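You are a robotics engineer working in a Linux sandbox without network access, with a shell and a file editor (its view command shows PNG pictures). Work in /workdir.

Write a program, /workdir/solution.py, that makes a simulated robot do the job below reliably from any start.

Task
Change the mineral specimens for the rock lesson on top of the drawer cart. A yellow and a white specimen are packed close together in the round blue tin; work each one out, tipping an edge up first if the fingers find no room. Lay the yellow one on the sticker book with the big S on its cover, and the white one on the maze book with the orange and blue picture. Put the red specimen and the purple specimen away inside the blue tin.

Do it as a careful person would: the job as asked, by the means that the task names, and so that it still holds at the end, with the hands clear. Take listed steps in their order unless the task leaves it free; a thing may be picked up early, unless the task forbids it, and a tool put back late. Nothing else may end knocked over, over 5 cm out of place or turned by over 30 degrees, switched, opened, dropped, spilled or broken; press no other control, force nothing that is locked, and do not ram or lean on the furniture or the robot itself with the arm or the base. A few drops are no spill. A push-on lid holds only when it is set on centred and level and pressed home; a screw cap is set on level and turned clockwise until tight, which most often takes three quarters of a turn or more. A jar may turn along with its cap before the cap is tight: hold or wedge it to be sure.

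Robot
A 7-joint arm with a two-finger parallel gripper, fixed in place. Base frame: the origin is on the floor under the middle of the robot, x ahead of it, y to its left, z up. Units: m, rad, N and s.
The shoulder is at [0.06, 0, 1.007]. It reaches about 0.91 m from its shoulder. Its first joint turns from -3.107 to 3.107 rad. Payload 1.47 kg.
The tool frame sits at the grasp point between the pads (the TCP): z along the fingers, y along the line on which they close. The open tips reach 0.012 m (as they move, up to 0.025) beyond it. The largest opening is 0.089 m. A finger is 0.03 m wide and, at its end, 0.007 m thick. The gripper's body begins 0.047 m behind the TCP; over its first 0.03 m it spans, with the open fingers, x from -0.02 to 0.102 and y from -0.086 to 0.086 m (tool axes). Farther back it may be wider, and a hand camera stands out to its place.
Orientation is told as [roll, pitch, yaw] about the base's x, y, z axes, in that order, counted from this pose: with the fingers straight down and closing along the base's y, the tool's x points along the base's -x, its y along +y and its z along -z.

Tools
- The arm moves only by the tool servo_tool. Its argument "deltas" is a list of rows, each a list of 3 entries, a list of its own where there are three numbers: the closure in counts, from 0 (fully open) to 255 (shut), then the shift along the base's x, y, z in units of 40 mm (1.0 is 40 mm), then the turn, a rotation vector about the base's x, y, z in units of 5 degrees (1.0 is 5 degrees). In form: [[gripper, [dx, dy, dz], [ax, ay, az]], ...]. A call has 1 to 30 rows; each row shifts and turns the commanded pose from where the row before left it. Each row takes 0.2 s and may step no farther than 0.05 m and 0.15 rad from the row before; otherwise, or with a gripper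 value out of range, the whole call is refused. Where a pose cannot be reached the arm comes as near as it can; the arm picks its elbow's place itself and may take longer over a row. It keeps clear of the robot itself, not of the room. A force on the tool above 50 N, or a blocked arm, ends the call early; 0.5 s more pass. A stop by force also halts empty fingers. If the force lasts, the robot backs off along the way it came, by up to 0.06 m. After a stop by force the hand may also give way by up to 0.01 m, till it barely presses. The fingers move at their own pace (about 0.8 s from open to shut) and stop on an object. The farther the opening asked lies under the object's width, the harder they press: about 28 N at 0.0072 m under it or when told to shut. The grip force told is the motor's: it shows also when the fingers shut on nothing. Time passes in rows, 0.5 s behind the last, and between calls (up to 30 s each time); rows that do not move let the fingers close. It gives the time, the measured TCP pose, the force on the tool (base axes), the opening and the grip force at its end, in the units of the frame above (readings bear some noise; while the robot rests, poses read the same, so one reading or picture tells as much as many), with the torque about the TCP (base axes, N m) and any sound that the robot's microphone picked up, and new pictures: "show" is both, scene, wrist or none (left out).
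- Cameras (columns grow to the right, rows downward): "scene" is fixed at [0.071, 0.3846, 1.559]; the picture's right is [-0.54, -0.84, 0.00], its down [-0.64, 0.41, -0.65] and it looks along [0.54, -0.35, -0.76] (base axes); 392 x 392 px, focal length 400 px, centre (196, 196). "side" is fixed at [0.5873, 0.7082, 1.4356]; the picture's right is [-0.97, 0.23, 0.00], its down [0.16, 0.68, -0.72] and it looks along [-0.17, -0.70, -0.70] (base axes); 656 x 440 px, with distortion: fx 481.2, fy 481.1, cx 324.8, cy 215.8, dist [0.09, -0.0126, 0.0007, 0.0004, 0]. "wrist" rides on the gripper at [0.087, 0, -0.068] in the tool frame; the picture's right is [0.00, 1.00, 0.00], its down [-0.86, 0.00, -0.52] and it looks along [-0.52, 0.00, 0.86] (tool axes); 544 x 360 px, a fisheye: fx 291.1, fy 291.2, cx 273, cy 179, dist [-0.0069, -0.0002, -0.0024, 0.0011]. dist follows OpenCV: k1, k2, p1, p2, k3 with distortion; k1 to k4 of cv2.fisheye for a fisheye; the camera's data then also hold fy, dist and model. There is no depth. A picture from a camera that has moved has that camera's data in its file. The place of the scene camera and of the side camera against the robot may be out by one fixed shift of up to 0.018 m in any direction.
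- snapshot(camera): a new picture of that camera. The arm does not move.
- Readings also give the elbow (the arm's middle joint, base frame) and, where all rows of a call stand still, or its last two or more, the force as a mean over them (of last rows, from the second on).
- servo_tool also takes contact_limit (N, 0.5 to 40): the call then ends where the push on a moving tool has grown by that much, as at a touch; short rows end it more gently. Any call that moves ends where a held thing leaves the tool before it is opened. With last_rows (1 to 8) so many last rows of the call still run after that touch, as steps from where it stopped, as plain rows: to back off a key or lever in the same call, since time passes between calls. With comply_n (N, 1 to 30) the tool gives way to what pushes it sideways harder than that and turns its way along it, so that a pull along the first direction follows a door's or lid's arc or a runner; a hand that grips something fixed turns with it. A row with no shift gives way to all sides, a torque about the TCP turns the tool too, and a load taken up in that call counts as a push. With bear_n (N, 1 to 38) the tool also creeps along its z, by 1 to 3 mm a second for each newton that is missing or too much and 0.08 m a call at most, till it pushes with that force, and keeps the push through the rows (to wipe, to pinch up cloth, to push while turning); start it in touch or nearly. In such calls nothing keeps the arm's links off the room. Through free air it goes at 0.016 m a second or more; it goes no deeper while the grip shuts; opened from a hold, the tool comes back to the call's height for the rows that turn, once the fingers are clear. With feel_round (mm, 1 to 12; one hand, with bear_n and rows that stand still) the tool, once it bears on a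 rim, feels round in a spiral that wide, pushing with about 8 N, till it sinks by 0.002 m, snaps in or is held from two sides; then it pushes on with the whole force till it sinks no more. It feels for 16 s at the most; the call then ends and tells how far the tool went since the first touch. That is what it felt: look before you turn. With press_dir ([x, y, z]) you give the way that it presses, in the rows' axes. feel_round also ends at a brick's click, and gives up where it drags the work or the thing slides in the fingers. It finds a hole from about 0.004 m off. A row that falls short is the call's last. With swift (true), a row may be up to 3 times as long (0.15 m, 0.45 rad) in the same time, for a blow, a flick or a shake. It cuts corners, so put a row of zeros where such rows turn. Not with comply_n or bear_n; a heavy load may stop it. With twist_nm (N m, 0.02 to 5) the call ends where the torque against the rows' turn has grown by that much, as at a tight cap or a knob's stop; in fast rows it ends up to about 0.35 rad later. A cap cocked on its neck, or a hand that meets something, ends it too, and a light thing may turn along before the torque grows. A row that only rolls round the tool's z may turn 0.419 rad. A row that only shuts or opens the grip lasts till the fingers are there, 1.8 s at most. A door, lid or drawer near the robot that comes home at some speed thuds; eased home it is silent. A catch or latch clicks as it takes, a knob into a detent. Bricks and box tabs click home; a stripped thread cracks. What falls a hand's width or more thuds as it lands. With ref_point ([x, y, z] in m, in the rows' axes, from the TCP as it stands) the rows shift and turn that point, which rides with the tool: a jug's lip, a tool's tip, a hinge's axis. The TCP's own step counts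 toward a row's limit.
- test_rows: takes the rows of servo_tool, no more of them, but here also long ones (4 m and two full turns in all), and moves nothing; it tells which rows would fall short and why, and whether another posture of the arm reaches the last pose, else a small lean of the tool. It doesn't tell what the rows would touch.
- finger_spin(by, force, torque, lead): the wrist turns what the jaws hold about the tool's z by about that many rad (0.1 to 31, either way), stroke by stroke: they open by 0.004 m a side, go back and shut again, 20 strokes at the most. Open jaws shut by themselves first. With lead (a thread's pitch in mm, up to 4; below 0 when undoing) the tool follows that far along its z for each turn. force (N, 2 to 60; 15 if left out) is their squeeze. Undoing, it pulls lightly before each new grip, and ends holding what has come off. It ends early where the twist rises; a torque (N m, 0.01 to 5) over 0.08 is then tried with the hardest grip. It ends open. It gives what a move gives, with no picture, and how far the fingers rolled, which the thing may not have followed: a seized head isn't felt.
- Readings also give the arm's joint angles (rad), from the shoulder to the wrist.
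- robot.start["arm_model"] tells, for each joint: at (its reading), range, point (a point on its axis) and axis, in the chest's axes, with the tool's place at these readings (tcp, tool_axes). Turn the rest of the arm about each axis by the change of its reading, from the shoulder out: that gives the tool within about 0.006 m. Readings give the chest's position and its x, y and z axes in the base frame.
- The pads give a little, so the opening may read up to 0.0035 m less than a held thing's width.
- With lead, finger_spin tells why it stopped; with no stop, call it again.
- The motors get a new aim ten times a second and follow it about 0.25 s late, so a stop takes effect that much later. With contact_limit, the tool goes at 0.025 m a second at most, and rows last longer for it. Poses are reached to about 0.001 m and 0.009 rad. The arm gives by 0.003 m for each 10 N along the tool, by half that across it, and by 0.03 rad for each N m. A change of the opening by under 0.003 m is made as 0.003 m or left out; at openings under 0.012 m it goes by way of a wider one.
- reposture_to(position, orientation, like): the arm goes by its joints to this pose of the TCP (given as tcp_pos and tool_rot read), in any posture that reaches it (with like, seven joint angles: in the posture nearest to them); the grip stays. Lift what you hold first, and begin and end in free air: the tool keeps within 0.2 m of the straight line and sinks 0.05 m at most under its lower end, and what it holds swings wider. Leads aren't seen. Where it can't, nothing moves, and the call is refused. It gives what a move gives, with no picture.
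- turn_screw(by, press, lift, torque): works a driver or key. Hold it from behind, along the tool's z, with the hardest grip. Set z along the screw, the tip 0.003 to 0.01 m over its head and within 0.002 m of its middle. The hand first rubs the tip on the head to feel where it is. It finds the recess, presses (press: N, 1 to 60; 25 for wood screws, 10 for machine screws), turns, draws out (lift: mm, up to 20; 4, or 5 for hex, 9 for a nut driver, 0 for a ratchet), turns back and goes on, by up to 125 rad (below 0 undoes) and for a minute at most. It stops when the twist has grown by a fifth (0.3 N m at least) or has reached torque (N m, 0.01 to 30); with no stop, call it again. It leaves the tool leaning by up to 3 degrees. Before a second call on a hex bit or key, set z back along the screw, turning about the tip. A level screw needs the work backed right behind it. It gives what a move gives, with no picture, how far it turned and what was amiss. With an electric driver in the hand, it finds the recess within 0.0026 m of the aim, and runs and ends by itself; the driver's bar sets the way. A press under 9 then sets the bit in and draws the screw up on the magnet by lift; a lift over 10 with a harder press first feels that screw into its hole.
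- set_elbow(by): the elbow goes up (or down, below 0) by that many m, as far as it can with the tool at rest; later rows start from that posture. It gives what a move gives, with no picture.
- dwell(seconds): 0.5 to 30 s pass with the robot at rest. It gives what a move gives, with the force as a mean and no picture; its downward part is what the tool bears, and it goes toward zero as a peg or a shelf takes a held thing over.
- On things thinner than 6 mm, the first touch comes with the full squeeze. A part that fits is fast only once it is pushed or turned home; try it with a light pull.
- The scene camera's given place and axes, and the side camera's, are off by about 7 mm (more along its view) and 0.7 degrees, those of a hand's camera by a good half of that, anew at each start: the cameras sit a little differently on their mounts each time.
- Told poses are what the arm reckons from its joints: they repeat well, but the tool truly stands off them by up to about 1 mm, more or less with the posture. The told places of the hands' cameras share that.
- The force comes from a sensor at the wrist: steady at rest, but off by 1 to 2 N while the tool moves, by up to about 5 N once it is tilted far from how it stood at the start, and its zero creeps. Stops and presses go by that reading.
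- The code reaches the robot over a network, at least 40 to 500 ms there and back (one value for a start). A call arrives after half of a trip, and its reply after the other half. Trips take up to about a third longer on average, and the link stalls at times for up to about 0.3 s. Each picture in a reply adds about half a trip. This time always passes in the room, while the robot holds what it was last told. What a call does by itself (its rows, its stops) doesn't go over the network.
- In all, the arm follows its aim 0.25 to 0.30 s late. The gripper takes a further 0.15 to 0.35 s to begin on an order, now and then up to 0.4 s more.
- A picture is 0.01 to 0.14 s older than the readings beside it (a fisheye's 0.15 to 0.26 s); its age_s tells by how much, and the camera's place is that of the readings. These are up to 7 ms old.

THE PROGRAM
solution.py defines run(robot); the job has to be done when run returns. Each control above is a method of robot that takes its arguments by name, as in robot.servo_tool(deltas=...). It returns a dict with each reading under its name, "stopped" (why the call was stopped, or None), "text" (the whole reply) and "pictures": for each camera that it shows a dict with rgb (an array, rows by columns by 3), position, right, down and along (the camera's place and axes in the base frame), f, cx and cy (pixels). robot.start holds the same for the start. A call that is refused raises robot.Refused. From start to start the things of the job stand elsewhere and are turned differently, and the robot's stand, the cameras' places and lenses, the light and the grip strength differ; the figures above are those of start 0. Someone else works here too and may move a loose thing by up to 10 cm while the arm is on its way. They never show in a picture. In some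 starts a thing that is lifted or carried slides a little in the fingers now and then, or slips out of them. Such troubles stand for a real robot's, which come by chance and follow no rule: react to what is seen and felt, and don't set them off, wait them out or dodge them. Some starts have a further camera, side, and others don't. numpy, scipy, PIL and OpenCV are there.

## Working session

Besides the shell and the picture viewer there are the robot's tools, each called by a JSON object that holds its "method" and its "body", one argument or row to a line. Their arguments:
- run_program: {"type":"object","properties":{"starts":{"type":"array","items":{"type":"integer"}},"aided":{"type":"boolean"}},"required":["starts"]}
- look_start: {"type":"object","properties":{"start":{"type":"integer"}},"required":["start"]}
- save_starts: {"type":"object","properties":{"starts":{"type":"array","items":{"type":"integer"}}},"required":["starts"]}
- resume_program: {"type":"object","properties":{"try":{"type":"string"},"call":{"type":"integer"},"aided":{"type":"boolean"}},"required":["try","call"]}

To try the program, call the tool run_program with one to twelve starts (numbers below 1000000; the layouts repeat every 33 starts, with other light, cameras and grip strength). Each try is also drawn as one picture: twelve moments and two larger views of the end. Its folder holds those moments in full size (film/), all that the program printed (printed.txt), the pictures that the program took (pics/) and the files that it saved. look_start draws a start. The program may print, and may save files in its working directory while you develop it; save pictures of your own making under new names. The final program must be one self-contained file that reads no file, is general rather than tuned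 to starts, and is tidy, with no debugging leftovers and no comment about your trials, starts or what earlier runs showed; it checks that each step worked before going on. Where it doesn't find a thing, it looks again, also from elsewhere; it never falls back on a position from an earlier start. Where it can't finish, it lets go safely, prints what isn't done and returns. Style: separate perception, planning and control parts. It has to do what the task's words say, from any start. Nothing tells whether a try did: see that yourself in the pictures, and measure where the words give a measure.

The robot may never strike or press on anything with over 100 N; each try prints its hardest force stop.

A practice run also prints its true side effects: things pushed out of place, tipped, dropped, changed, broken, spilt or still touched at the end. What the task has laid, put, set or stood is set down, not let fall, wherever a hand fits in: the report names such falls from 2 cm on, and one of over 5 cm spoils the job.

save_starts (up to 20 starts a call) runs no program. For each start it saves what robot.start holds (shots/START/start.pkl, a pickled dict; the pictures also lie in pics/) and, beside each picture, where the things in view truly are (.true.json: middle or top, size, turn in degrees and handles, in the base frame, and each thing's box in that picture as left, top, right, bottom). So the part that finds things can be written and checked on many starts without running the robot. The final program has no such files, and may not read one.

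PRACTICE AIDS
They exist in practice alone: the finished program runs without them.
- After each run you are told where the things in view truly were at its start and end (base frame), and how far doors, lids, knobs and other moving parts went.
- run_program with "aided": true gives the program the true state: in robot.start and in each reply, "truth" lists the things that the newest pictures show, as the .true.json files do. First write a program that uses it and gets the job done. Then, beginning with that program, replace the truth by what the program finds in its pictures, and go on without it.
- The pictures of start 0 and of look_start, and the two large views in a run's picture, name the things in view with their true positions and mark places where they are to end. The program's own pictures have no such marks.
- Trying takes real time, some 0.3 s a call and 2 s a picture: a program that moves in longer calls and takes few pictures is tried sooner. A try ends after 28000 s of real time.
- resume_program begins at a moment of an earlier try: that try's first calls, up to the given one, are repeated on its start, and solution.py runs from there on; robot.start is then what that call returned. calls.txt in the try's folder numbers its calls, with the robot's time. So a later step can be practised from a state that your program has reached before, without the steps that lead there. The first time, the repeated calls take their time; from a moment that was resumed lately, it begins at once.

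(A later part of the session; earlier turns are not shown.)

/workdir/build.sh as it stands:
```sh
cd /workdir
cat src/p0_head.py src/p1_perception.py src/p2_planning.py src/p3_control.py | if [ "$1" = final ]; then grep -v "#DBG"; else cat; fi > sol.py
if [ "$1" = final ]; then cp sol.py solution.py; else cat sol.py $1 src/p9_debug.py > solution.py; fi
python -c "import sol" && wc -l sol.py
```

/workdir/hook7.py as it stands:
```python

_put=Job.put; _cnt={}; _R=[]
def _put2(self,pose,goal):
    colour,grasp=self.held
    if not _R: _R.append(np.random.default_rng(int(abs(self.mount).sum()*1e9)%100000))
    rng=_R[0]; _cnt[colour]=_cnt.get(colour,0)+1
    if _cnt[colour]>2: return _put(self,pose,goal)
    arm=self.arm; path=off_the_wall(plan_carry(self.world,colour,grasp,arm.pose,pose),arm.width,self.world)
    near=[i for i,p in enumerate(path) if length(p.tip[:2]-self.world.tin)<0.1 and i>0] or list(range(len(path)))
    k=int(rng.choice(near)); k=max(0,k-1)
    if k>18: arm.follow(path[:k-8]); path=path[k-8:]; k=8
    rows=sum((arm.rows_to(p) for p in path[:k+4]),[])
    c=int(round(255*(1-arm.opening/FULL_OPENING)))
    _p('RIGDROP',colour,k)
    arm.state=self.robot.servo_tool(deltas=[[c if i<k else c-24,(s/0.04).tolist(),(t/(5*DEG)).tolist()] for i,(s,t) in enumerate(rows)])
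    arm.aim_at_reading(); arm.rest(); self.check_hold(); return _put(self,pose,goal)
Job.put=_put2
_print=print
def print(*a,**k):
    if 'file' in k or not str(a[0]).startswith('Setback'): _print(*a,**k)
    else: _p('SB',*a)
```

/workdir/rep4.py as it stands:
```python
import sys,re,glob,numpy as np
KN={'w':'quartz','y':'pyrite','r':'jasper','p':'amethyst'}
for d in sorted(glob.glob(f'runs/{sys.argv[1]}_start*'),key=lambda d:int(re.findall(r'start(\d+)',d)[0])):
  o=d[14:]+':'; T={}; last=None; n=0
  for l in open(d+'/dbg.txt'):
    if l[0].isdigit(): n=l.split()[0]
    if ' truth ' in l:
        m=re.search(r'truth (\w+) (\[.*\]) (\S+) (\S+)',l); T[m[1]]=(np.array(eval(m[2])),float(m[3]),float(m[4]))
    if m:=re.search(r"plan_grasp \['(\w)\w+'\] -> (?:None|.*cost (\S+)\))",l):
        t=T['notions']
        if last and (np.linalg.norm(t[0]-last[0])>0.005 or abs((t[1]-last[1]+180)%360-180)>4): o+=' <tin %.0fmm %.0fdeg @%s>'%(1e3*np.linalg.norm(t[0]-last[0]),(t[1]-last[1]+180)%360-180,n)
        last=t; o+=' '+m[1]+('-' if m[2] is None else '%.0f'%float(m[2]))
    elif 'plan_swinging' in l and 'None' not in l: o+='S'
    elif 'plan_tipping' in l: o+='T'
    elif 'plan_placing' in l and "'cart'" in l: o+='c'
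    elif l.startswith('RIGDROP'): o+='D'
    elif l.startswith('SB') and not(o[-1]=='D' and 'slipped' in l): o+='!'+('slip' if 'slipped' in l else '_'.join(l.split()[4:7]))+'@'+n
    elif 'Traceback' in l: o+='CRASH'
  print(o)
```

{"method": "run_program", "body": {
  "starts": [79,82,83,84,85,99,100,101,102,103,104,105],
  "aided": true
}}

```text
start 79: the program ran to its end; ended at 316 s after 209 calls; force stops 0; side effects: none; picture: runs/038_start79/film.png
truly, at the start (base frame, m): pyrite specimen middle [0.522, 0.119, 0.805], turned 180.0 degrees; sticker book middle [0.371, 0.318, 0.793], turned -169.0 degrees; quartz specimen middle [0.574, 0.12, 0.808], turned 180.0 degrees; puzzle book middle [0.39, 0.039, 0.792], turned -15.0 degrees; jasper specimen middle [0.426, 0.159, 0.801], turned 4.0 degrees; notions tin middle [0.55, 0.119, 0.81], turned 180.0 degrees; amethyst specimen middle [0.609, 0.014, 0.803], turned 97.0 degrees
truly, at the end (base frame, m): pyrite specimen middle [0.368, 0.318, 0.807], turned -176.0 degrees; sticker book middle [0.371, 0.318, 0.793], turned -169.0 degrees; quartz specimen middle [0.391, 0.041, 0.809], turned 171.0 degrees; puzzle book middle [0.39, 0.039, 0.792], turned -15.0 degrees; jasper specimen middle [0.579, 0.121, 0.805], turned 5.0 degrees; notions tin middle [0.55, 0.119, 0.81], turned -180.0 degrees; amethyst specimen middle [0.532, 0.1, 0.807], turned -16.0 degrees
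truly, parts that move: cart crayon drawer slides from 0 (shut) to 230 (open) mm: 0 at the start, 0 to 0 on the way, 0 at the end; cart pencil drawer slides from 0 (shut) to 230 (open) mm: 0 at the start, 0 to 0 on the way, 0 at the end; cart marker drawer slides from 0 (shut) to 230 (open) mm: 0 at the start, 0 to 0 on the way, 0 at the end; copier copy key slides from 0 (shut) to 3 (open) mm: -0 at the start, -0 to -0 on the way, -0 at the end; cart letter drawer slides from 0 (shut) to 230 (open) mm: 0 at the start, 0 to 0 on the way, 0 at the end; copier power key slides from 0 (shut) to 3 (open) mm: -0 at the start, -0 to -0 on the way, -0 at the end; cart counter drawer slides from 0 (shut) to 230 (open) mm: 0 at the start, 0 to 0 on the way, 0 at the end
All four specimens are in their places.

start 82: the program ran to its end; ended at 338 s after 217 calls; force stops 0; side effects: none; picture: runs/038_start82/film.png
truly, at the start (base frame, m): pyrite specimen middle [0.522, 0.142, 0.805], turned 180.0 degrees; sticker book middle [0.378, 0.237, 0.793], turned 65.0 degrees; quartz specimen middle [0.574, 0.143, 0.808], turned 180.0 degrees; puzzle book middle [0.393, 0.024, 0.792], turned -9.0 degrees; jasper specimen middle [0.543, 0.343, 0.801], turned 176.0 degrees; notions tin middle [0.55, 0.142, 0.81], turned 180.0 degrees; amethyst specimen middle [0.617, 0.019, 0.803], turned -65.0 degrees; pocket paint case middle [0.403, -0.275, 0.814], turned -90.0 degrees; pencil box middle [0.548, -0.29, 0.829], turned -90.0 degrees
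truly, at the end (base frame, m): pyrite specimen middle [0.376, 0.238, 0.807], turned -178.0 degrees; sticker book middle [0.378, 0.237, 0.793], turned 65.0 degrees; quartz specimen middle [0.396, 0.026, 0.809], turned 173.0 degrees; puzzle book middle [0.393, 0.024, 0.792], turned -9.0 degrees; jasper specimen middle [0.579, 0.138, 0.805], turned 174.0 degrees; notions tin middle [0.55, 0.142, 0.81], turned 180.0 degrees; amethyst specimen middle [0.532, 0.144, 0.807], turned -75.0 degrees
truly, parts that move: cart crayon drawer slides from 0 (shut) to 230 (open) mm: 0 at the start, 0 to 0 on the way, 0 at the end; cart pencil drawer slides from 0 (shut) to 230 (open) mm: 0 at the start, 0 to 0 on the way, 0 at the end; cart marker drawer slides from 0 (shut) to 230 (open) mm: 0 at the start, 0 to 0 on the way, 0 at the end; copier copy key slides from 0 (shut) to 3 (open) mm: -0 at the start, -0 to -0 on the way, -0 at the end; cart letter drawer slides from 0 (shut) to 230 (open) mm: 0 at the start, 0 to 0 on the way, 0 at the end; copier power key slides from 0 (shut) to 3 (open) mm: -0 at the start, -0 to -0 on the way, -0 at the end
All four specimens are in their places.

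start 83: the program ran to its end; ended at 365 s after 246 calls; force stops 0; side effects: none; picture: runs/038_start83/film.png
truly, at the start (base frame, m): pyrite specimen middle [0.534, 0.17, 0.805], turned 180.0 degrees; sticker book middle [0.425, 0.325, 0.793], turned -11.0 degrees; quartz specimen middle [0.585, 0.171, 0.808], turned 180.0 degrees; puzzle book middle [0.416, 0.105, 0.792], turned -96.0 degrees; jasper specimen middle [0.654, 0.344, 0.801], turned -17.0 degrees; notions tin middle [0.561, 0.17, 0.81], turned 180.0 degrees; amethyst specimen middle [0.611, -0.028, 0.803], turned 82.0 degrees; pocket paint case middle [0.453, -0.275, 0.814], turned -90.0 degrees; pencil box middle [0.598, -0.29, 0.829], turned -90.0 degrees
truly, at the end (base frame, m): pyrite specimen middle [0.424, 0.326, 0.807], turned 180.0 degrees; sticker book middle [0.425, 0.325, 0.793], turned -11.0 degrees; quartz specimen middle [0.418, 0.106, 0.809], turned -175.0 degrees; puzzle book middle [0.416, 0.105, 0.792], turned -96.0 degrees; jasper specimen middle [0.588, 0.177, 0.805], turned 24.0 degrees; notions tin middle [0.561, 0.17, 0.81], turned -180.0 degrees; amethyst specimen middle [0.542, 0.187, 0.807], turned 91.0 degrees
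truly, parts that move: cart crayon drawer slides from 0 (shut) to 230 (open) mm: 0 at the start, 0 to 0 on the way, 0 at the end; cart pencil drawer slides from 0 (shut) to 230 (open) mm: 0 at the start, 0 to 0 on the way, 0 at the end; cart marker drawer slides from 0 (shut) to 230 (open) mm: 0 at the start, 0 to 0 on the way, 0 at the end; cart letter drawer slides from 0 (shut) to 230 (open) mm: 0 at the start, 0 to 0 on the way, 0 at the end; copier power key slides from 0 (shut) to 3 (open) mm: -0 at the start, -0 to -0 on the way, -0 at the end; copier copy key slides from 0 (shut) to 3 (open) mm: -0 at the start, -0 to -0 on the way, -0 at the end
All four specimens are in their places.

start 84: the program ran to its end; ended at 262 s after 182 calls; force stops 0; side effects: none; picture: runs/038_start84/film.png
truly, at the start (base frame, m): pyrite specimen middle [0.573, 0.174, 0.805], turned 180.0 degrees; sticker book middle [0.424, 0.244, 0.793], turned 57.0 degrees; quartz specimen middle [0.624, 0.175, 0.808], turned 180.0 degrees; puzzle book middle [0.593, -0.021, 0.792], turned -56.0 degrees; jasper specimen middle [0.601, 0.289, 0.801], turned 98.0 degrees; notions tin middle [0.6, 0.174, 0.81], turned 180.0 degrees; amethyst specimen middle [0.458, 0.006, 0.803], turned 166.0 degrees; cart crayon drawer middle [0.508, 0.115, 0.704], slid to 0.0 (shut 0.0, open 0.23); pocket paint case middle [0.453, -0.325, 0.814], turned -90.0 degrees
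truly, at the end (base frame, m): pyrite specimen middle [0.421, 0.246, 0.807], turned 180.0 degrees; sticker book middle [0.424, 0.244, 0.793], turned 57.0 degrees; quartz specimen middle [0.596, -0.02, 0.809], turned 165.0 degrees; puzzle book middle [0.593, -0.021, 0.792], turned -56.0 degrees; jasper specimen middle [0.627, 0.17, 0.805], turned 178.0 degrees; notions tin middle [0.6, 0.174, 0.81], turned 180.0 degrees; amethyst specimen middle [0.575, 0.182, 0.807], turned 170.0 degrees
truly, parts that move: cart crayon drawer slides from 0 (shut) to 230 (open) mm: 0 at the start, 0 to 0 on the way, 0 at the end; cart pencil drawer slides from 0 (shut) to 230 (open) mm: 0 at the start, 0 to 0 on the way, 0 at the end; cart marker drawer slides from 0 (shut) to 230 (open) mm: 0 at the start, 0 to 0 on the way, 0 at the end; copier power key slides from 0 (shut) to 3 (open) mm: -0 at the start, -0 to -0 on the way, -0 at the end; cart letter drawer slides from 0 (shut) to 230 (open) mm: 0 at the start, 0 to 0 on the way, 0 at the end; copier copy key slides from 0 (shut) to 3 (open) mm: -0 at the start, -0 to -0 on the way, -0 at the end
All four specimens are in their places.

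start 85: the program ran to its end; ended at 329 s after 206 calls; force stops 0; side effects: none; picture: runs/038_start85/film.png
truly, at the start (base frame, m): pyrite specimen middle [0.539, 0.17, 0.805], turned 180.0 degrees; sticker book middle [0.504, 0.326, 0.793], turned 167.0 degrees; quartz specimen middle [0.59, 0.171, 0.808], turned 180.0 degrees; puzzle book middle [0.421, 0.105, 0.792], turned -96.0 degrees; jasper specimen middle [0.62, 0.331, 0.801], turned 28.0 degrees; notions tin middle [0.566, 0.17, 0.81], turned 180.0 degrees; amethyst specimen middle [0.535, -0.002, 0.803], turned -74.0 degrees
truly, at the end (base frame, m): pyrite specimen middle [0.502, 0.329, 0.807], turned 180.0 degrees; sticker book middle [0.504, 0.326, 0.793], turned 167.0 degrees; quartz specimen middle [0.423, 0.106, 0.809], turned 152.0 degrees; puzzle book middle [0.421, 0.105, 0.792], turned -96.0 degrees; jasper specimen middle [0.593, 0.178, 0.805], turned 23.0 degrees; notions tin middle [0.567, 0.17, 0.81], turned 180.0 degrees; amethyst specimen middle [0.543, 0.175, 0.807], turned -75.0 degrees
truly, parts that move: cart crayon drawer slides from 0 (shut) to 230 (open) mm: 0 at the start, 0 to 0 on the way, 0 at the end; cart pencil drawer slides from 0 (shut) to 230 (open) mm: 0 at the start, 0 to 0 on the way, 0 at the end
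All four specimens are in their places.

start 99: the program ran to its end; ended at 325 s after 214 calls; force stops 0; side effects: none; picture: runs/038_start99/film.png
truly, at the start (base frame, m): pyrite specimen middle [0.622, 0.11, 0.805], turned 180.0 degrees; sticker book middle [0.473, 0.234, 0.793], turned -100.0 degrees; quartz specimen middle [0.674, 0.111, 0.808], turned 180.0 degrees; puzzle book middle [0.482, 0.028, 0.792], turned -80.0 degrees; jasper specimen middle [0.57, 0.367, 0.801], turned 32.0 degrees; notions tin middle [0.65, 0.11, 0.81], turned 180.0 degrees; amethyst specimen middle [0.586, -0.036, 0.803], turned -177.0 degrees
truly, at the end (base frame, m): pyrite specimen middle [0.472, 0.236, 0.807], turned -177.0 degrees; sticker book middle [0.473, 0.234, 0.793], turned -100.0 degrees; quartz specimen middle [0.484, 0.027, 0.809], turned 174.0 degrees; puzzle book middle [0.482, 0.028, 0.792], turned -80.0 degrees; jasper specimen middle [0.676, 0.12, 0.805], turned 29.0 degrees; notions tin middle [0.65, 0.11, 0.81], turned -180.0 degrees; amethyst specimen middle [0.626, 0.114, 0.807], turned -177.0 degrees
truly, parts that move: cart crayon drawer slides from 0 (shut) to 230 (open) mm: 0 at the start, 0 to 0 on the way, 0 at the end; cart pencil drawer slides from 0 (shut) to 230 (open) mm: 0 at the start, 0 to 0 on the way, 0 at the end; cart marker drawer slides from 0 (shut) to 230 (open) mm: 0 at the start, 0 to 0 on the way, 0 at the end; copier power key slides from 0 (shut) to 3 (open) mm: -0 at the start, -0 to -0 on the way, -0 at the end; cart letter drawer slides from 0 (shut) to 230 (open) mm: 0 at the start, 0 to 0 on the way, 0 at the end; copier copy key slides from 0 (shut) to 3 (open) mm: -0 at the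 start, -0 to -0 on the way, -0 at the end
All four specimens are in their places.

start 100: the program ran to its end; ended at 418 s after 284 calls; force stops 0; side effects: none; picture: runs/038_start100/film.png
truly, at the start (base frame, m): pyrite specimen middle [0.522, 0.134, 0.805], turned 180.0 degrees; sticker book middle [0.392, 0.275, 0.793], turned -175.0 degrees; quartz specimen middle [0.574, 0.135, 0.808], turned 180.0 degrees; puzzle book middle [0.377, -0.004, 0.792], turned -168.0 degrees; jasper specimen middle [0.599, 0.237, 0.801], turned -109.0 degrees; notions tin middle [0.55, 0.134, 0.81], turned 180.0 degrees; amethyst specimen middle [0.581, -0.039, 0.803], turned 18.0 degrees; cart crayon drawer middle [0.458, 0.165, 0.704], slid to 0.0 (shut 0.0, open 0.23); pocket paint case middle [0.403, -0.275, 0.814], turned -90.0 degrees; pencil box middle [0.548, -0.29, 0.829], turned -90.0 degrees; coloured pencil middle [0.446, 0.007, 0.61], turned -1.0 degrees
truly, at the end (base frame, m): pyrite specimen middle [0.389, 0.277, 0.807], turned 180.0 degrees; sticker book middle [0.392, 0.275, 0.793], turned -175.0 degrees; quartz specimen middle [0.379, -0.005, 0.809], turned 169.0 degrees; puzzle book middle [0.377, -0.004, 0.792], turned -168.0 degrees; jasper specimen middle [0.575, 0.135, 0.805], turned 85.0 degrees; notions tin middle [0.551, 0.13, 0.81], turned -179.0 degrees; amethyst specimen middle [0.531, 0.131, 0.807], turned 18.0 degrees
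truly, parts that move: cart crayon drawer slides from 0 (shut) to 230 (open) mm: 0 at the start, 0 to 0 on the way, 0 at the end; cart pencil drawer slides from 0 (shut) to 230 (open) mm: 0 at the start, 0 to 0 on the way, 0 at the end; copier copy key slides from 0 (shut) to 3 (open) mm: -0 at the start, -0 to -0 on the way, -0 at the end; copier power key slides from 0 (shut) to 3 (open) mm: -0 at the start, -0 to -0 on the way, -0 at the end; cart marker drawer slides from 0 (shut) to 230 (open) mm: 0 at the start, 0 to 0 on the way, 0 at the end; cart letter drawer slides from 0 (shut) to 230 (open) mm: 0 at the start, 0 to 0 on the way, 0 at the end
All four specimens are in their places.

start 101: the program ran to its end; ended at 324 s after 186 calls; force stops 0; side effects: none; picture: runs/038_start101/film.png
truly, at the start (base frame, m): pyrite specimen middle [0.602, 0.17, 0.805], turned 180.0 degrees; sticker book middle [0.465, 0.331, 0.793], turned -172.0 degrees; quartz specimen middle [0.653, 0.171, 0.808], turned 180.0 degrees; puzzle book middle [0.484, 0.105, 0.792], turned -96.0 degrees; jasper specimen middle [0.675, 0.33, 0.801], turned -105.0 degrees; notions tin middle [0.629, 0.17, 0.81], turned 180.0 degrees; amethyst specimen middle [0.486, -0.007, 0.803], turned -9.0 degrees
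truly, at the end (base frame, m): pyrite specimen middle [0.461, 0.333, 0.807], turned 179.0 degrees; sticker book middle [0.465, 0.331, 0.793], turned -172.0 degrees; quartz specimen middle [0.486, 0.103, 0.809], turned 179.0 degrees; puzzle book middle [0.484, 0.105, 0.792], turned -96.0 degrees; jasper specimen middle [0.656, 0.174, 0.805], turned -105.0 degrees; notions tin middle [0.629, 0.17, 0.81], turned 180.0 degrees; amethyst specimen middle [0.609, 0.175, 0.807], turned -9.0 degrees
truly, parts that move: cart crayon drawer slides from 0 (shut) to 230 (open) mm: 0 at the start, 0 to 0 on the way, 0 at the end; cart pencil drawer slides from 0 (shut) to 230 (open) mm: 0 at the start, 0 to 0 on the way, 0 at the end; cart marker drawer slides from 0 (shut) to 230 (open) mm: 0 at the start, 0 to 0 on the way, 0 at the end; cart letter drawer slides from 0 (shut) to 230 (open) mm: 0 at the start, 0 to 0 on the way, 0 at the end; copier copy key slides from 0 (shut) to 3 (open) mm: -0 at the start, -0 to -0 on the way, -0 at the end; copier power key slides from 0 (shut) to 3 (open) mm: -0 at the start, -0 to -0 on the way, -0 at the end
All four specimens are in their places.

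start 102: the program ran to its end; ended at 428 s after 286 calls; force stops 0; side effects: none; picture: runs/038_start102/film.png
truly, at the start (base frame, m): pyrite specimen middle [0.573, 0.215, 0.805], turned 180.0 degrees; sticker book middle [0.399, 0.318, 0.793], turned -1.0 degrees; quartz specimen middle [0.624, 0.216, 0.808], turned 180.0 degrees; puzzle book middle [0.452, 0.081, 0.792], turned 14.0 degrees; jasper specimen middle [0.663, 0.319, 0.801], turned 96.0 degrees; notions tin middle [0.6, 0.215, 0.81], turned 180.0 degrees; amethyst specimen middle [0.53, -0.037, 0.803], turned -138.0 degrees; pocket paint case middle [0.453, -0.275, 0.814], turned -90.0 degrees; pencil box middle [0.598, -0.29, 0.829], turned -90.0 degrees; cart crayon drawer middle [0.508, 0.165, 0.704], slid to 0.0 (shut 0.0, open 0.23)
truly, at the end (base frame, m): pyrite specimen middle [0.399, 0.318, 0.807], turned 31.0 degrees; sticker book middle [0.399, 0.318, 0.793], turned -1.0 degrees; quartz specimen middle [0.454, 0.081, 0.809], turned 179.0 degrees; puzzle book middle [0.452, 0.081, 0.792], turned 14.0 degrees; jasper specimen middle [0.625, 0.225, 0.805], turned 91.0 degrees; notions tin middle [0.599, 0.216, 0.81], turned 179.0 degrees; amethyst specimen middle [0.576, 0.226, 0.807], turned -94.0 degrees
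truly, parts that move: cart crayon drawer slides from 0 (shut) to 230 (open) mm: 0 at the start, 0 to 0 on the way, 0 at the end; cart pencil drawer slides from 0 (shut) to 230 (open) mm: 0 at the start, 0 to 0 on the way, 0 at the end; cart marker drawer slides from 0 (shut) to 230 (open) mm: 0 at the start, 0 to 0 on the way, 0 at the end; cart letter drawer slides from 0 (shut) to 230 (open) mm: 0 at the start, 0 to 0 on the way, 0 at the end; copier copy key slides from 0 (shut) to 3 (open) mm: -0 at the start, -0 to -0 on the way, -0 at the end; copier power key slides from 0 (shut) to 3 (open) mm: -0 at the start, -0 to -0 on the way, -0 at the end
All four specimens are in their places.

start 103: the program ran to its end; ended at 260 s after 184 calls; force stops 0; side effects: none; picture: runs/038_start103/film.png
truly, at the start (base frame, m): pyrite specimen middle [0.572, 0.224, 0.805], turned 180.0 degrees; sticker book middle [0.425, 0.337, 0.793], turned -111.0 degrees; quartz specimen middle [0.624, 0.225, 0.808], turned -180.0 degrees; puzzle book middle [0.428, 0.09, 0.792], turned -54.0 degrees; jasper specimen middle [0.56, 0.358, 0.801], turned 140.0 degrees; notions tin middle [0.6, 0.223, 0.81], turned 180.0 degrees; amethyst specimen middle [0.606, 0.04, 0.803], turned -175.0 degrees; cart crayon drawer middle [0.508, 0.165, 0.704], slid to 0.0 (shut 0.0, open 0.23)
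truly, at the end (base frame, m): pyrite specimen middle [0.422, 0.34, 0.807], turned 180.0 degrees; sticker book middle [0.425, 0.337, 0.793], turned -111.0 degrees; quartz specimen middle [0.43, 0.092, 0.809], turned -180.0 degrees; puzzle book middle [0.428, 0.09, 0.792], turned -54.0 degrees; jasper specimen middle [0.628, 0.218, 0.805], turned 180.0 degrees; notions tin middle [0.6, 0.223, 0.81], turned -180.0 degrees; amethyst specimen middle [0.575, 0.221, 0.807], turned -175.0 degrees
truly, parts that move: cart crayon drawer slides from 0 (shut) to 230 (open) mm: 0 at the start, 0 to 0 on the way, 0 at the end; cart pencil drawer slides from 0 (shut) to 230 (open) mm: 0 at the start, 0 to 0 on the way, 0 at the end; cart marker drawer slides from 0 (shut) to 230 (open) mm: 0 at the start, 0 to 0 on the way, 0 at the end; cart letter drawer slides from 0 (shut) to 230 (open) mm: 0 at the start, 0 to 0 on the way, 0 at the end
All four specimens are in their places.

start 104: the program ran to its end; ended at 323 s after 187 calls; force stops 0; side effects: none; picture: runs/038_start104/film.png
truly, at the start (base frame, m): pyrite specimen middle [0.572, 0.117, 0.805], turned 180.0 degrees; sticker book middle [0.422, 0.243, 0.793], turned 88.0 degrees; quartz specimen middle [0.624, 0.118, 0.808], turned 180.0 degrees; puzzle book middle [0.421, 0.077, 0.792], turned 90.0 degrees; jasper specimen middle [0.454, 0.347, 0.801], turned -133.0 degrees; notions tin middle [0.6, 0.117, 0.81], turned 180.0 degrees; amethyst specimen middle [0.635, 0.007, 0.803], turned 29.0 degrees; pocket paint case middle [0.453, -0.275, 0.814], turned -90.0 degrees; pencil box middle [0.598, -0.29, 0.829], turned -90.0 degrees; copier copy key middle [0.443, -0.468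, 0.901], slid to -0.0 (shut 0.0, open 0.003); copier power key middle [0.538, -0.468, 0.901], slid to -0.0 (shut 0.0, open 0.003); cart crayon drawer middle [0.508, 0.165, 0.704], slid to 0.0 (shut 0.0, open 0.23)
truly, at the end (base frame, m): pyrite specimen middle [0.421, 0.244, 0.807], turned 180.0 degrees; sticker book middle [0.422, 0.243, 0.793], turned 88.0 degrees; quartz specimen middle [0.422, 0.079, 0.809], turned 180.0 degrees; puzzle book middle [0.421, 0.077, 0.792], turned 90.0 degrees; jasper specimen middle [0.629, 0.112, 0.805], turned 177.0 degrees; notions tin middle [0.6, 0.117, 0.81], turned 180.0 degrees; amethyst specimen middle [0.584, 0.106, 0.807], turned 29.0 degrees
truly, parts that move: copier copy key slides from 0 (shut) to 3 (open) mm: -0 at the start, -0 to -0 on the way, -0 at the end; copier power key slides from 0 (shut) to 3 (open) mm: -0 at the start, -0 to -0 on the way, -0 at the end; cart crayon drawer slides from 0 (shut) to 230 (open) mm: 0 at the start, 0 to 0 on the way, 0 at the end; cart pencil drawer slides from 0 (shut) to 230 (open) mm: 0 at the start, 0 to 0 on the way, 0 at the end; cart marker drawer slides from 0 (shut) to 230 (open) mm: 0 at the start, 0 to 0 on the way, 0 at the end; cart letter drawer slides from 0 (shut) to 230 (open) mm: 0 at the start, 0 to 0 on the way, 0 at the end
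All four specimens are in their places.

start 105: the program ran to its end; ended at 269 s after 184 calls; force stops 0; side effects: none; picture: runs/038_start105/film.png
truly, at the start (base frame, m): pyrite specimen middle [0.573, 0.271, 0.805], turned 180.0 degrees; sticker book middle [0.412, 0.365, 0.793], turned 12.0 degrees; quartz specimen middle [0.624, 0.272, 0.808], turned 180.0 degrees; puzzle book middle [0.454, 0.108, 0.792], turned -169.0 degrees; jasper specimen middle [0.65, 0.412, 0.801], turned -6.0 degrees; notions tin middle [0.6, 0.271, 0.81], turned 180.0 degrees; amethyst specimen middle [0.616, 0.074, 0.803], turned 53.0 degrees
truly, at the end (base frame, m): pyrite specimen middle [0.41, 0.364, 0.807], turned 180.0 degrees; sticker book middle [0.412, 0.365, 0.793], turned 12.0 degrees; quartz specimen middle [0.455, 0.109, 0.809], turned 175.0 degrees; puzzle book middle [0.454, 0.108, 0.792], turned -169.0 degrees; jasper specimen middle [0.627, 0.28, 0.805], turned 29.0 degrees; notions tin middle [0.6, 0.271, 0.81], turned 180.0 degrees; amethyst specimen middle [0.579, 0.284, 0.807], turned 90.0 degrees
truly, parts that move: cart crayon drawer slides from 0 (shut) to 230 (open) mm: 0 at the start, 0 to 0 on the way, 0 at the end; cart pencil drawer slides from 0 (shut) to 230 (open) mm: 0 at the start, 0 to 0 on the way, 0 at the end; cart marker drawer slides from 0 (shut) to 230 (open) mm: 0 at the start, 0 to 0 on the way, 0 at the end; cart letter drawer slides from 0 (shut) to 230 (open) mm: 0 at the start, 0 to 0 on the way, 0 at the end; copier copy key slides from 0 (shut) to 3 (open) mm: -0 at the start, -0 to -0 on the way, -0 at the end; copier power key slides from 0 (shut) to 3 (open) mm: -0 at the start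, -0 to -0 on the way, -0 at the end
All four specimens are in their places.
```

```bash
cd /workdir && python rep4.py 038
```

```text
79: y0!slip@38 y0 w0 r0 p2
82: y0 w0 r0!slip@120 r-0 p1
83: y0 w0 r1!did_not_come@115 r0!slip@148 r0 p0
84: y0 w0 r0 p0
85: y0 w0!slip@75 w3 r0 p0
99: y0 w1 r0!slip@119 r0 p1
100: y0 w0 r3c r1!slip@153 r1!lost_the_red@185 r1 p2
101: y0 w0 r2 p0
102: y0!slip@39 y10 w0 w0c y11S y8S y2 w0 r3 p0
103: y0 w0 r0 p0
104: y0 w0 r1 p2
105: y0 w0 r1 p0
```

```bash
cd /workdir && sh build.sh hook7.py
```

```text
1337 sol.py
```

{"method": "run_program", "body": {
  "starts": [106,107,108,109,110,111,113,114],
  "aided": true
}}

```text
start 106: the program ran to its end; ended at 903 s after 459 calls; force stops 0; side effects: none; picture: runs/039_start106/film.png
truly, at the start (base frame, m): pyrite specimen middle [0.622, 0.124, 0.805], turned 180.0 degrees; sticker book middle [0.504, 0.307, 0.793], turned -172.0 degrees; quartz specimen middle [0.674, 0.125, 0.808], turned 180.0 degrees; puzzle book middle [0.471, 0.009, 0.792], turned -115.0 degrees; jasper specimen middle [0.694, 0.283, 0.801], turned -161.0 degrees; notions tin middle [0.65, 0.124, 0.81], turned 180.0 degrees; amethyst specimen middle [0.539, 0.173, 0.803], turned 125.0 degrees
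truly, at the end (base frame, m): pyrite specimen middle [0.503, 0.307, 0.802], turned -169.0 degrees; sticker book middle [0.504, 0.307, 0.793], turned -172.0 degrees; quartz specimen middle [0.473, 0.008, 0.81], turned 103.0 degrees; puzzle book middle [0.471, 0.009, 0.792], turned -115.0 degrees; jasper specimen middle [0.685, 0.126, 0.805], turned 132.0 degrees; notions tin middle [0.654, 0.131, 0.81], turned 177.0 degrees; amethyst specimen middle [0.647, 0.15, 0.8], turned 34.0 degrees
truly, parts that move: cart crayon drawer slides from 0 (shut) to 230 (open) mm: 0 at the start, 0 to 0 on the way, 0 at the end; cart pencil drawer slides from 0 (shut) to 230 (open) mm: 0 at the start, 0 to 0 on the way, 0 at the end; copier copy key slides from 0 (shut) to 3 (open) mm: -0 at the start, -0 to -0 on the way, -0 at the end; copier power key slides from 0 (shut) to 3 (open) mm: -0 at the start, -0 to -0 on the way, -0 at the end; cart marker drawer slides from 0 (shut) to 230 (open) mm: 0 at the start, 0 to 0 on the way, 0 at the end; cart letter drawer slides from 0 (shut) to 230 (open) mm: 0 at the start, 0 to 0 on the way, 0 at the end; cart counter drawer slides from 0 (shut) to 230 (open) mm: 0 at the start, 0 to 0 on the way, 0 at the end
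All four specimens are in their places.

start 107: the program ran to its end; ended at 566 s after 378 calls; force stops 0; side effects: none; picture: runs/039_start107/film.png
truly, at the start (base frame, m): pyrite specimen middle [0.573, 0.227, 0.805], turned 180.0 degrees; sticker book middle [0.455, 0.347, 0.793], turned -82.0 degrees; quartz specimen middle [0.624, 0.228, 0.808], turned 180.0 degrees; puzzle book middle [0.403, 0.077, 0.792], turned 5.0 degrees; jasper specimen middle [0.667, 0.358, 0.801], turned 17.0 degrees; notions tin middle [0.6, 0.227, 0.81], turned 180.0 degrees; amethyst specimen middle [0.484, 0.248, 0.803], turned -177.0 degrees
truly, at the end (base frame, m): pyrite specimen middle [0.453, 0.345, 0.802], turned 161.0 degrees; sticker book middle [0.455, 0.347, 0.793], turned -82.0 degrees; quartz specimen middle [0.404, 0.079, 0.81], turned 111.0 degrees; puzzle book middle [0.403, 0.077, 0.792], turned 5.0 degrees; jasper specimen middle [0.597, 0.239, 0.803], turned -34.0 degrees; notions tin middle [0.608, 0.226, 0.81], turned 177.0 degrees; amethyst specimen middle [0.637, 0.198, 0.812], turned 36.0 degrees
truly, parts that move: cart crayon drawer slides from 0 (shut) to 230 (open) mm: 0 at the start, 0 to 0 on the way, 0 at the end; cart pencil drawer slides from 0 (shut) to 230 (open) mm: 0 at the start, 0 to 0 on the way, 0 at the end; cart marker drawer slides from 0 (shut) to 230 (open) mm: 0 at the start, 0 to 0 on the way, 0 at the end; cart letter drawer slides from 0 (shut) to 230 (open) mm: 0 at the start, 0 to 0 on the way, 0 at the end
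All four specimens are in their places.

start 108: the program ran to its end; ended at 604 s after 390 calls; force stops 0; side effects: none; picture: runs/039_start108/film.png
truly, at the start (base frame, m): pyrite specimen middle [0.622, 0.162, 0.805], turned 180.0 degrees; sticker book middle [0.505, 0.281, 0.793], turned -82.0 degrees; quartz specimen middle [0.674, 0.163, 0.808], turned -180.0 degrees; puzzle book middle [0.451, -0.029, 0.792], turned -173.0 degrees; jasper specimen middle [0.671, 0.281, 0.801], turned 10.0 degrees; notions tin middle [0.65, 0.161, 0.81], turned 180.0 degrees; amethyst specimen middle [0.621, -0.073, 0.803], turned 54.0 degrees; cart crayon drawer middle [0.558, 0.115, 0.704], slid to 0.0 (shut 0.0, open 0.23)
truly, at the end (base frame, m): pyrite specimen middle [0.505, 0.283, 0.807], turned 95.0 degrees; sticker book middle [0.503, 0.283, 0.793], turned -82.0 degrees; quartz specimen middle [0.451, -0.031, 0.804], turned 179.0 degrees; puzzle book middle [0.451, -0.029, 0.792], turned -173.0 degrees; jasper specimen middle [0.69, 0.154, 0.805], turned 81.0 degrees; notions tin middle [0.66, 0.145, 0.81], turned -177.0 degrees; amethyst specimen middle [0.68, 0.114, 0.812], turned 70.0 degrees
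truly, parts that move: cart crayon drawer slides from 0 (shut) to 230 (open) mm: 0 at the start, 0 to 0 on the way, 0 at the end; cart pencil drawer slides from 0 (shut) to 230 (open) mm: 0 at the start, 0 to 0 on the way, 0 at the end; copier copy key slides from 0 (shut) to 3 (open) mm: -0 at the start, -0 to -0 on the way, -0 at the end; cart marker drawer slides from 0 (shut) to 230 (open) mm: 0 at the start, 0 to 0 on the way, 0 at the end; copier power key slides from 0 (shut) to 3 (open) mm: -0 at the start, -0 to -0 on the way, -0 at the end; cart letter drawer slides from 0 (shut) to 230 (open) mm: 0 at the start, 0 to 0 on the way, 0 at the end
All four specimens are in their places.

start 109: the program ran to its end; ended at 720 s after 470 calls; force stops 0; side effects: none; picture: runs/039_start109/film.png
truly, at the start (base frame, m): pyrite specimen middle [0.573, 0.168, 0.805], turned 180.0 degrees; sticker book middle [0.455, 0.288, 0.793], turned -82.0 degrees; quartz specimen middle [0.624, 0.169, 0.808], turned 180.0 degrees; puzzle book middle [0.426, 0.11, 0.792], turned 112.0 degrees; jasper specimen middle [0.625, 0.309, 0.801], turned 138.0 degrees; notions tin middle [0.6, 0.168, 0.81], turned 180.0 degrees; amethyst specimen middle [0.431, -0.078, 0.803], turned -146.0 degrees; cart crayon drawer middle [0.508, 0.115, 0.704], slid to 0.0 (shut 0.0, open 0.23)
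truly, at the end (base frame, m): pyrite specimen middle [0.45, 0.283, 0.814], turned -142.0 degrees; sticker book middle [0.446, 0.294, 0.793], turned -81.0 degrees; quartz specimen middle [0.427, 0.107, 0.804], turned 141.0 degrees; puzzle book middle [0.426, 0.11, 0.792], turned 112.0 degrees; jasper specimen middle [0.635, 0.159, 0.803], turned 176.0 degrees; notions tin middle [0.606, 0.154, 0.81], turned -175.0 degrees; amethyst specimen middle [0.61, 0.122, 0.8], turned 14.0 degrees
truly, parts that move: cart crayon drawer slides from 0 (shut) to 230 (open) mm: 0 at the start, 0 to 0 on the way, 0 at the end; cart pencil drawer slides from 0 (shut) to 230 (open) mm: 0 at the start, 0 to 0 on the way, 0 at the end; cart marker drawer slides from 0 (shut) to 230 (open) mm: 0 at the start, 0 to 0 on the way, 0 at the end; cart letter drawer slides from 0 (shut) to 230 (open) mm: 0 at the start, 0 to 0 on the way, 0 at the end; copier copy key slides from 0 (shut) to 3 (open) mm: -0 at the start, -0 to -0 on the way, -0 at the end
All four specimens are in their places.

start 110: the program ran to its end; ended at 1294 s after 735 calls; force stops 0; side effects: none; picture: runs/039_start110/film.png
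truly, at the start (base frame, m): pyrite specimen middle [0.668, 0.12, 0.805], turned 180.0 degrees; sticker book middle [0.536, 0.153, 0.793], turned -78.0 degrees; quartz specimen middle [0.72, 0.121, 0.808], turned 180.0 degrees; puzzle book middle [0.523, -0.006, 0.792], turned -176.0 degrees; jasper specimen middle [0.673, 0.265, 0.801], turned -82.0 degrees; notions tin middle [0.696, 0.12, 0.81], turned 180.0 degrees; amethyst specimen middle [0.635, -0.058, 0.803], turned -167.0 degrees; pocket paint case middle [0.503, -0.325, 0.814], turned -90.0 degrees; pencil box middle [0.648, -0.34, 0.829], turned -90.0 degrees; copier copy key middle [0.493, -0.518, 0.901], slid to -0.0 (shut 0.0, open 0.003)
truly, at the end (base frame, m): pyrite specimen middle [0.506, 0.153, 0.802], turned -106.0 degrees; sticker book middle [0.504, 0.157, 0.793], turned -76.0 degrees; quartz specimen middle [0.523, -0.006, 0.804], turned -131.0 degrees; puzzle book middle [0.523, -0.006, 0.792], turned -176.0 degrees; jasper specimen middle [0.751, 0.217, 0.79], turned -78.0 degrees; notions tin middle [0.701, 0.089, 0.81], turned -177.0 degrees; amethyst specimen middle [0.728, 0.108, 0.8], turned -21.0 degrees
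truly, parts that move: copier copy key slides from 0 (shut) to 3 (open) mm: -0 at the start, -0 to -0 on the way, -0 at the end; cart crayon drawer slides from 0 (shut) to 230 (open) mm: 0 at the start, 0 to 0 on the way, 0 at the end; cart pencil drawer slides from 0 (shut) to 230 (open) mm: 0 at the start, 0 to 0 on the way, 0 at the end; cart marker drawer slides from 0 (shut) to 230 (open) mm: 0 at the start, 0 to 0 on the way, 0 at the end; copier power key slides from 0 (shut) to 3 (open) mm: -0 at the start, -0 to -0 on the way, -0 at the end
Not done: the red specimen is not at the tin.

start 111: the program ran to its end; ended at 891 s after 564 calls; force stops 0; side effects: none; picture: runs/039_start111/film.png
truly, at the start (base frame, m): pyrite specimen middle [0.544, 0.17, 0.805], turned 180.0 degrees; sticker book middle [0.414, 0.321, 0.793], turned 163.0 degrees; quartz specimen middle [0.595, 0.171, 0.808], turned 180.0 degrees; puzzle book middle [0.426, 0.105, 0.792], turned -96.0 degrees; jasper specimen middle [0.665, 0.331, 0.801], turned 76.0 degrees; notions tin middle [0.571, 0.17, 0.81], turned 180.0 degrees; amethyst specimen middle [0.646, -0.029, 0.803], turned 136.0 degrees; pocket paint case middle [0.453, -0.275, 0.814], turned -90.0 degrees; cart crayon drawer middle [0.508, 0.165, 0.704], slid to 0.0 (shut 0.0, open 0.23); pencil box middle [0.598, -0.29, 0.829], turned -90.0 degrees
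truly, at the end (base frame, m): pyrite specimen middle [0.413, 0.327, 0.807], turned 60.0 degrees; sticker book middle [0.413, 0.327, 0.793], turned 163.0 degrees; quartz specimen middle [0.425, 0.105, 0.81], turned 129.0 degrees; puzzle book middle [0.423, 0.104, 0.792], turned -96.0 degrees; jasper specimen middle [0.611, 0.151, 0.803], turned -9.0 degrees; notions tin middle [0.584, 0.158, 0.81], turned 175.0 degrees; amethyst specimen middle [0.564, 0.144, 0.807], turned -32.0 degrees
truly, parts that move: cart crayon drawer slides from 0 (shut) to 230 (open) mm: 0 at the start, 0 to 0 on the way, 0 at the end; cart pencil drawer slides from 0 (shut) to 230 (open) mm: 0 at the start, 0 to 0 on the way, 0 at the end; cart marker drawer slides from 0 (shut) to 230 (open) mm: 0 at the start, 0 to 0 on the way, 0 at the end; cart letter drawer slides from 0 (shut) to 230 (open) mm: 0 at the start, 0 to 0 on the way, 0 at the end; copier power key slides from 0 (shut) to 3 (open) mm: -0 at the start, -0 to -0 on the way, -0 at the end; copier copy key slides from 0 (shut) to 3 (open) mm: -0 at the start, -0 to -0 on the way, -0 at the end
All four specimens are in their places.

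start 113: the program ran to its end; ended at 567 s after 403 calls; force stops 0; side effects: none; picture: runs/039_start113/film.png
truly, at the start (base frame, m): pyrite specimen middle [0.584, 0.12, 0.805], turned 180.0 degrees; sticker book middle [0.47, 0.264, 0.793], turned 1.0 degrees; quartz specimen middle [0.636, 0.121, 0.808], turned 180.0 degrees; puzzle book middle [0.484, -0.004, 0.792], turned -5.0 degrees; jasper specimen middle [0.687, 0.238, 0.801], turned -15.0 degrees; notions tin middle [0.612, 0.12, 0.81], turned 180.0 degrees; amethyst specimen middle [0.573, -0.092, 0.803], turned 101.0 degrees; pocket paint case middle [0.503, -0.325, 0.814], turned -90.0 degrees
truly, at the end (base frame, m): pyrite specimen middle [0.468, 0.263, 0.807], turned 178.0 degrees; sticker book middle [0.47, 0.264, 0.793], turned 1.0 degrees; quartz specimen middle [0.488, -0.005, 0.804], turned 162.0 degrees; puzzle book middle [0.484, -0.004, 0.792], turned -5.0 degrees; jasper specimen middle [0.628, 0.118, 0.805], turned -146.0 degrees; notions tin middle [0.603, 0.109, 0.81], turned -179.0 degrees; amethyst specimen middle [0.581, 0.098, 0.8], turned 88.0 degrees
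truly, parts that move: cart crayon drawer slides from 0 (shut) to 230 (open) mm: 0 at the start, 0 to 0 on the way, 0 at the end; cart pencil drawer slides from 0 (shut) to 230 (open) mm: 0 at the start, 0 to 0 on the way, 0 at the end; cart marker drawer slides from 0 (shut) to 230 (open) mm: 0 at the start, 0 to 0 on the way, 0 at the end; cart letter drawer slides from 0 (shut) to 230 (open) mm: 0 at the start, 0 to 0 on the way, 0 at the end; copier copy key slides from 0 (shut) to 3 (open) mm: -0 at the start, -0 to -0 on the way, -0 at the end; copier power key slides from 0 (shut) to 3 (open) mm: -0 at the start, -0 to -0 on the way, -0 at the end
All four specimens are in their places.

start 114: the program ran to its end; ended at 694 s after 532 calls; force stops 0; side effects: none; picture: runs/039_start114/film.png
truly, at the start (base frame, m): pyrite specimen middle [0.49, 0.17, 0.805], turned 180.0 degrees; sticker book middle [0.372, 0.29, 0.793], turned -82.0 degrees; quartz specimen middle [0.541, 0.171, 0.808], turned 180.0 degrees; puzzle book middle [0.372, 0.105, 0.792], turned -96.0 degrees; jasper specimen middle [0.594, 0.338, 0.801], turned 94.0 degrees; notions tin middle [0.517, 0.17, 0.81], turned 180.0 degrees; amethyst specimen middle [0.576, 0.032, 0.803], turned 61.0 degrees
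truly, at the end (base frame, m): pyrite specimen middle [0.37, 0.291, 0.807], turned 173.0 degrees; sticker book middle [0.372, 0.29, 0.793], turned -82.0 degrees; quartz specimen middle [0.652, 0.354, 0.804], turned 67.0 degrees; puzzle book middle [0.372, 0.105, 0.792], turned -96.0 degrees; jasper specimen middle [0.568, 0.136, 0.805], turned -168.0 degrees; notions tin middle [0.541, 0.136, 0.81], turned -175.0 degrees; amethyst specimen middle [0.514, 0.141, 0.807], turned 73.0 degrees; pencil box middle [0.548, -0.29, 0.829], turned -90.0 degrees; pocket paint case middle [0.403, -0.275, 0.814], turned -90.0 degrees; cart crayon drawer middle [0.458, 0.165, 0.704], slid to 0.0 (shut 0.0, open 0.23); cart pencil drawer middle [0.458, 0.165, 0.619], slid to 0.0 (shut 0.0, open 0.23)
truly, parts that move: cart crayon drawer slides from 0 (shut) to 230 (open) mm: 0 at the start, 0 to 0 on the way, 0 at the end; cart pencil drawer slides from 0 (shut) to 230 (open) mm: 0 at the start, 0 to 0 on the way, 0 at the end; cart marker drawer slides from 0 (shut) to 230 (open) mm: 0 at the start, 0 to 0 on the way, 0 at the end; cart letter drawer slides from 0 (shut) to 230 (open) mm: 0 at the start, 0 to 0 on the way, 0 at the end; copier copy key slides from 0 (shut) to 3 (open) mm: -0 at the start, -0 to -0 on the way, -0 at the end
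Not done: the white specimen is not at the maze book.
```

```bash
cd /workdir && python rep4.py 039
```

```text
106: y0D y5 w1 w1cD y5S y1D <tin 7mm 1deg @125> y13T y11S y6 w4!did_not_come@204 w3!did_not_come@222 w3!did_not_come@240 w3!did_not_come@258 w4T w1D w0 r2D <tin 9mm -5deg @403> p0D <tin 5mm 0deg @434> p0D
107: y0D <tin 8mm -2deg @53> y1D y0 w0D <tin 15mm -1deg @136> w4!rode_up_a@146 w5S w1D w0 r2!did_not_come@254 r0D p0D p0D
108: y0D <tin 6mm 0deg @61> y2D w0D w6S w1D <tin 8mm 0deg @165> w0!slip@176 <tin 5mm 1deg @189> w5S w1 r1D r0D r2 p0D
109: y0D y1D w0D w6S w6S w2!rode_up_a@166 w4S w2D w1 r4cD r1!lost_the_red@311 r2D <tin 9mm 3deg @369> r0 p0D p0D
110: y1D y6cD y8T y6c y1 w1D w23S w12S w10S w4S w4S w3!lost_the_white@328 w4D w16T <tin 32mm 0deg @384> w9!slip@397 w5 r1D!specimen_is_not@482!specimen_is_not@495!specimen_is_not@508!specimen_is_not@521!specimen_is_not@534!specimen_is_not@547 r13T!missed_the_red@582!specimen_is_not@595!specimen_is_not@609!specimen_is_not@622!specimen_is_not@635!specimen_is_not@648!specimen_is_not@661!specimen_is_not@675!specimen_is_not@688 p0D
111: y0D y4cD <tin 14mm -1deg @98> y4c y1 w12T w-0D <tin 5mm -5deg @210> w6S w4S w0D w0 r3D <tin 6mm 0deg @356> r2D r4c r0 p1D p1D p2
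113: y0D y1D y1 w0D <tin 5mm 2deg @134> w0D <tin 7mm -1deg @156> w1 r2D r1D r3 p0D p2D p1
114: y0D y8 w0 w0cD y6D <tin 43mm 5deg @144> y1 r2D r2D <tin 6mm 0deg @307> r7c r1 p1D p0D
```

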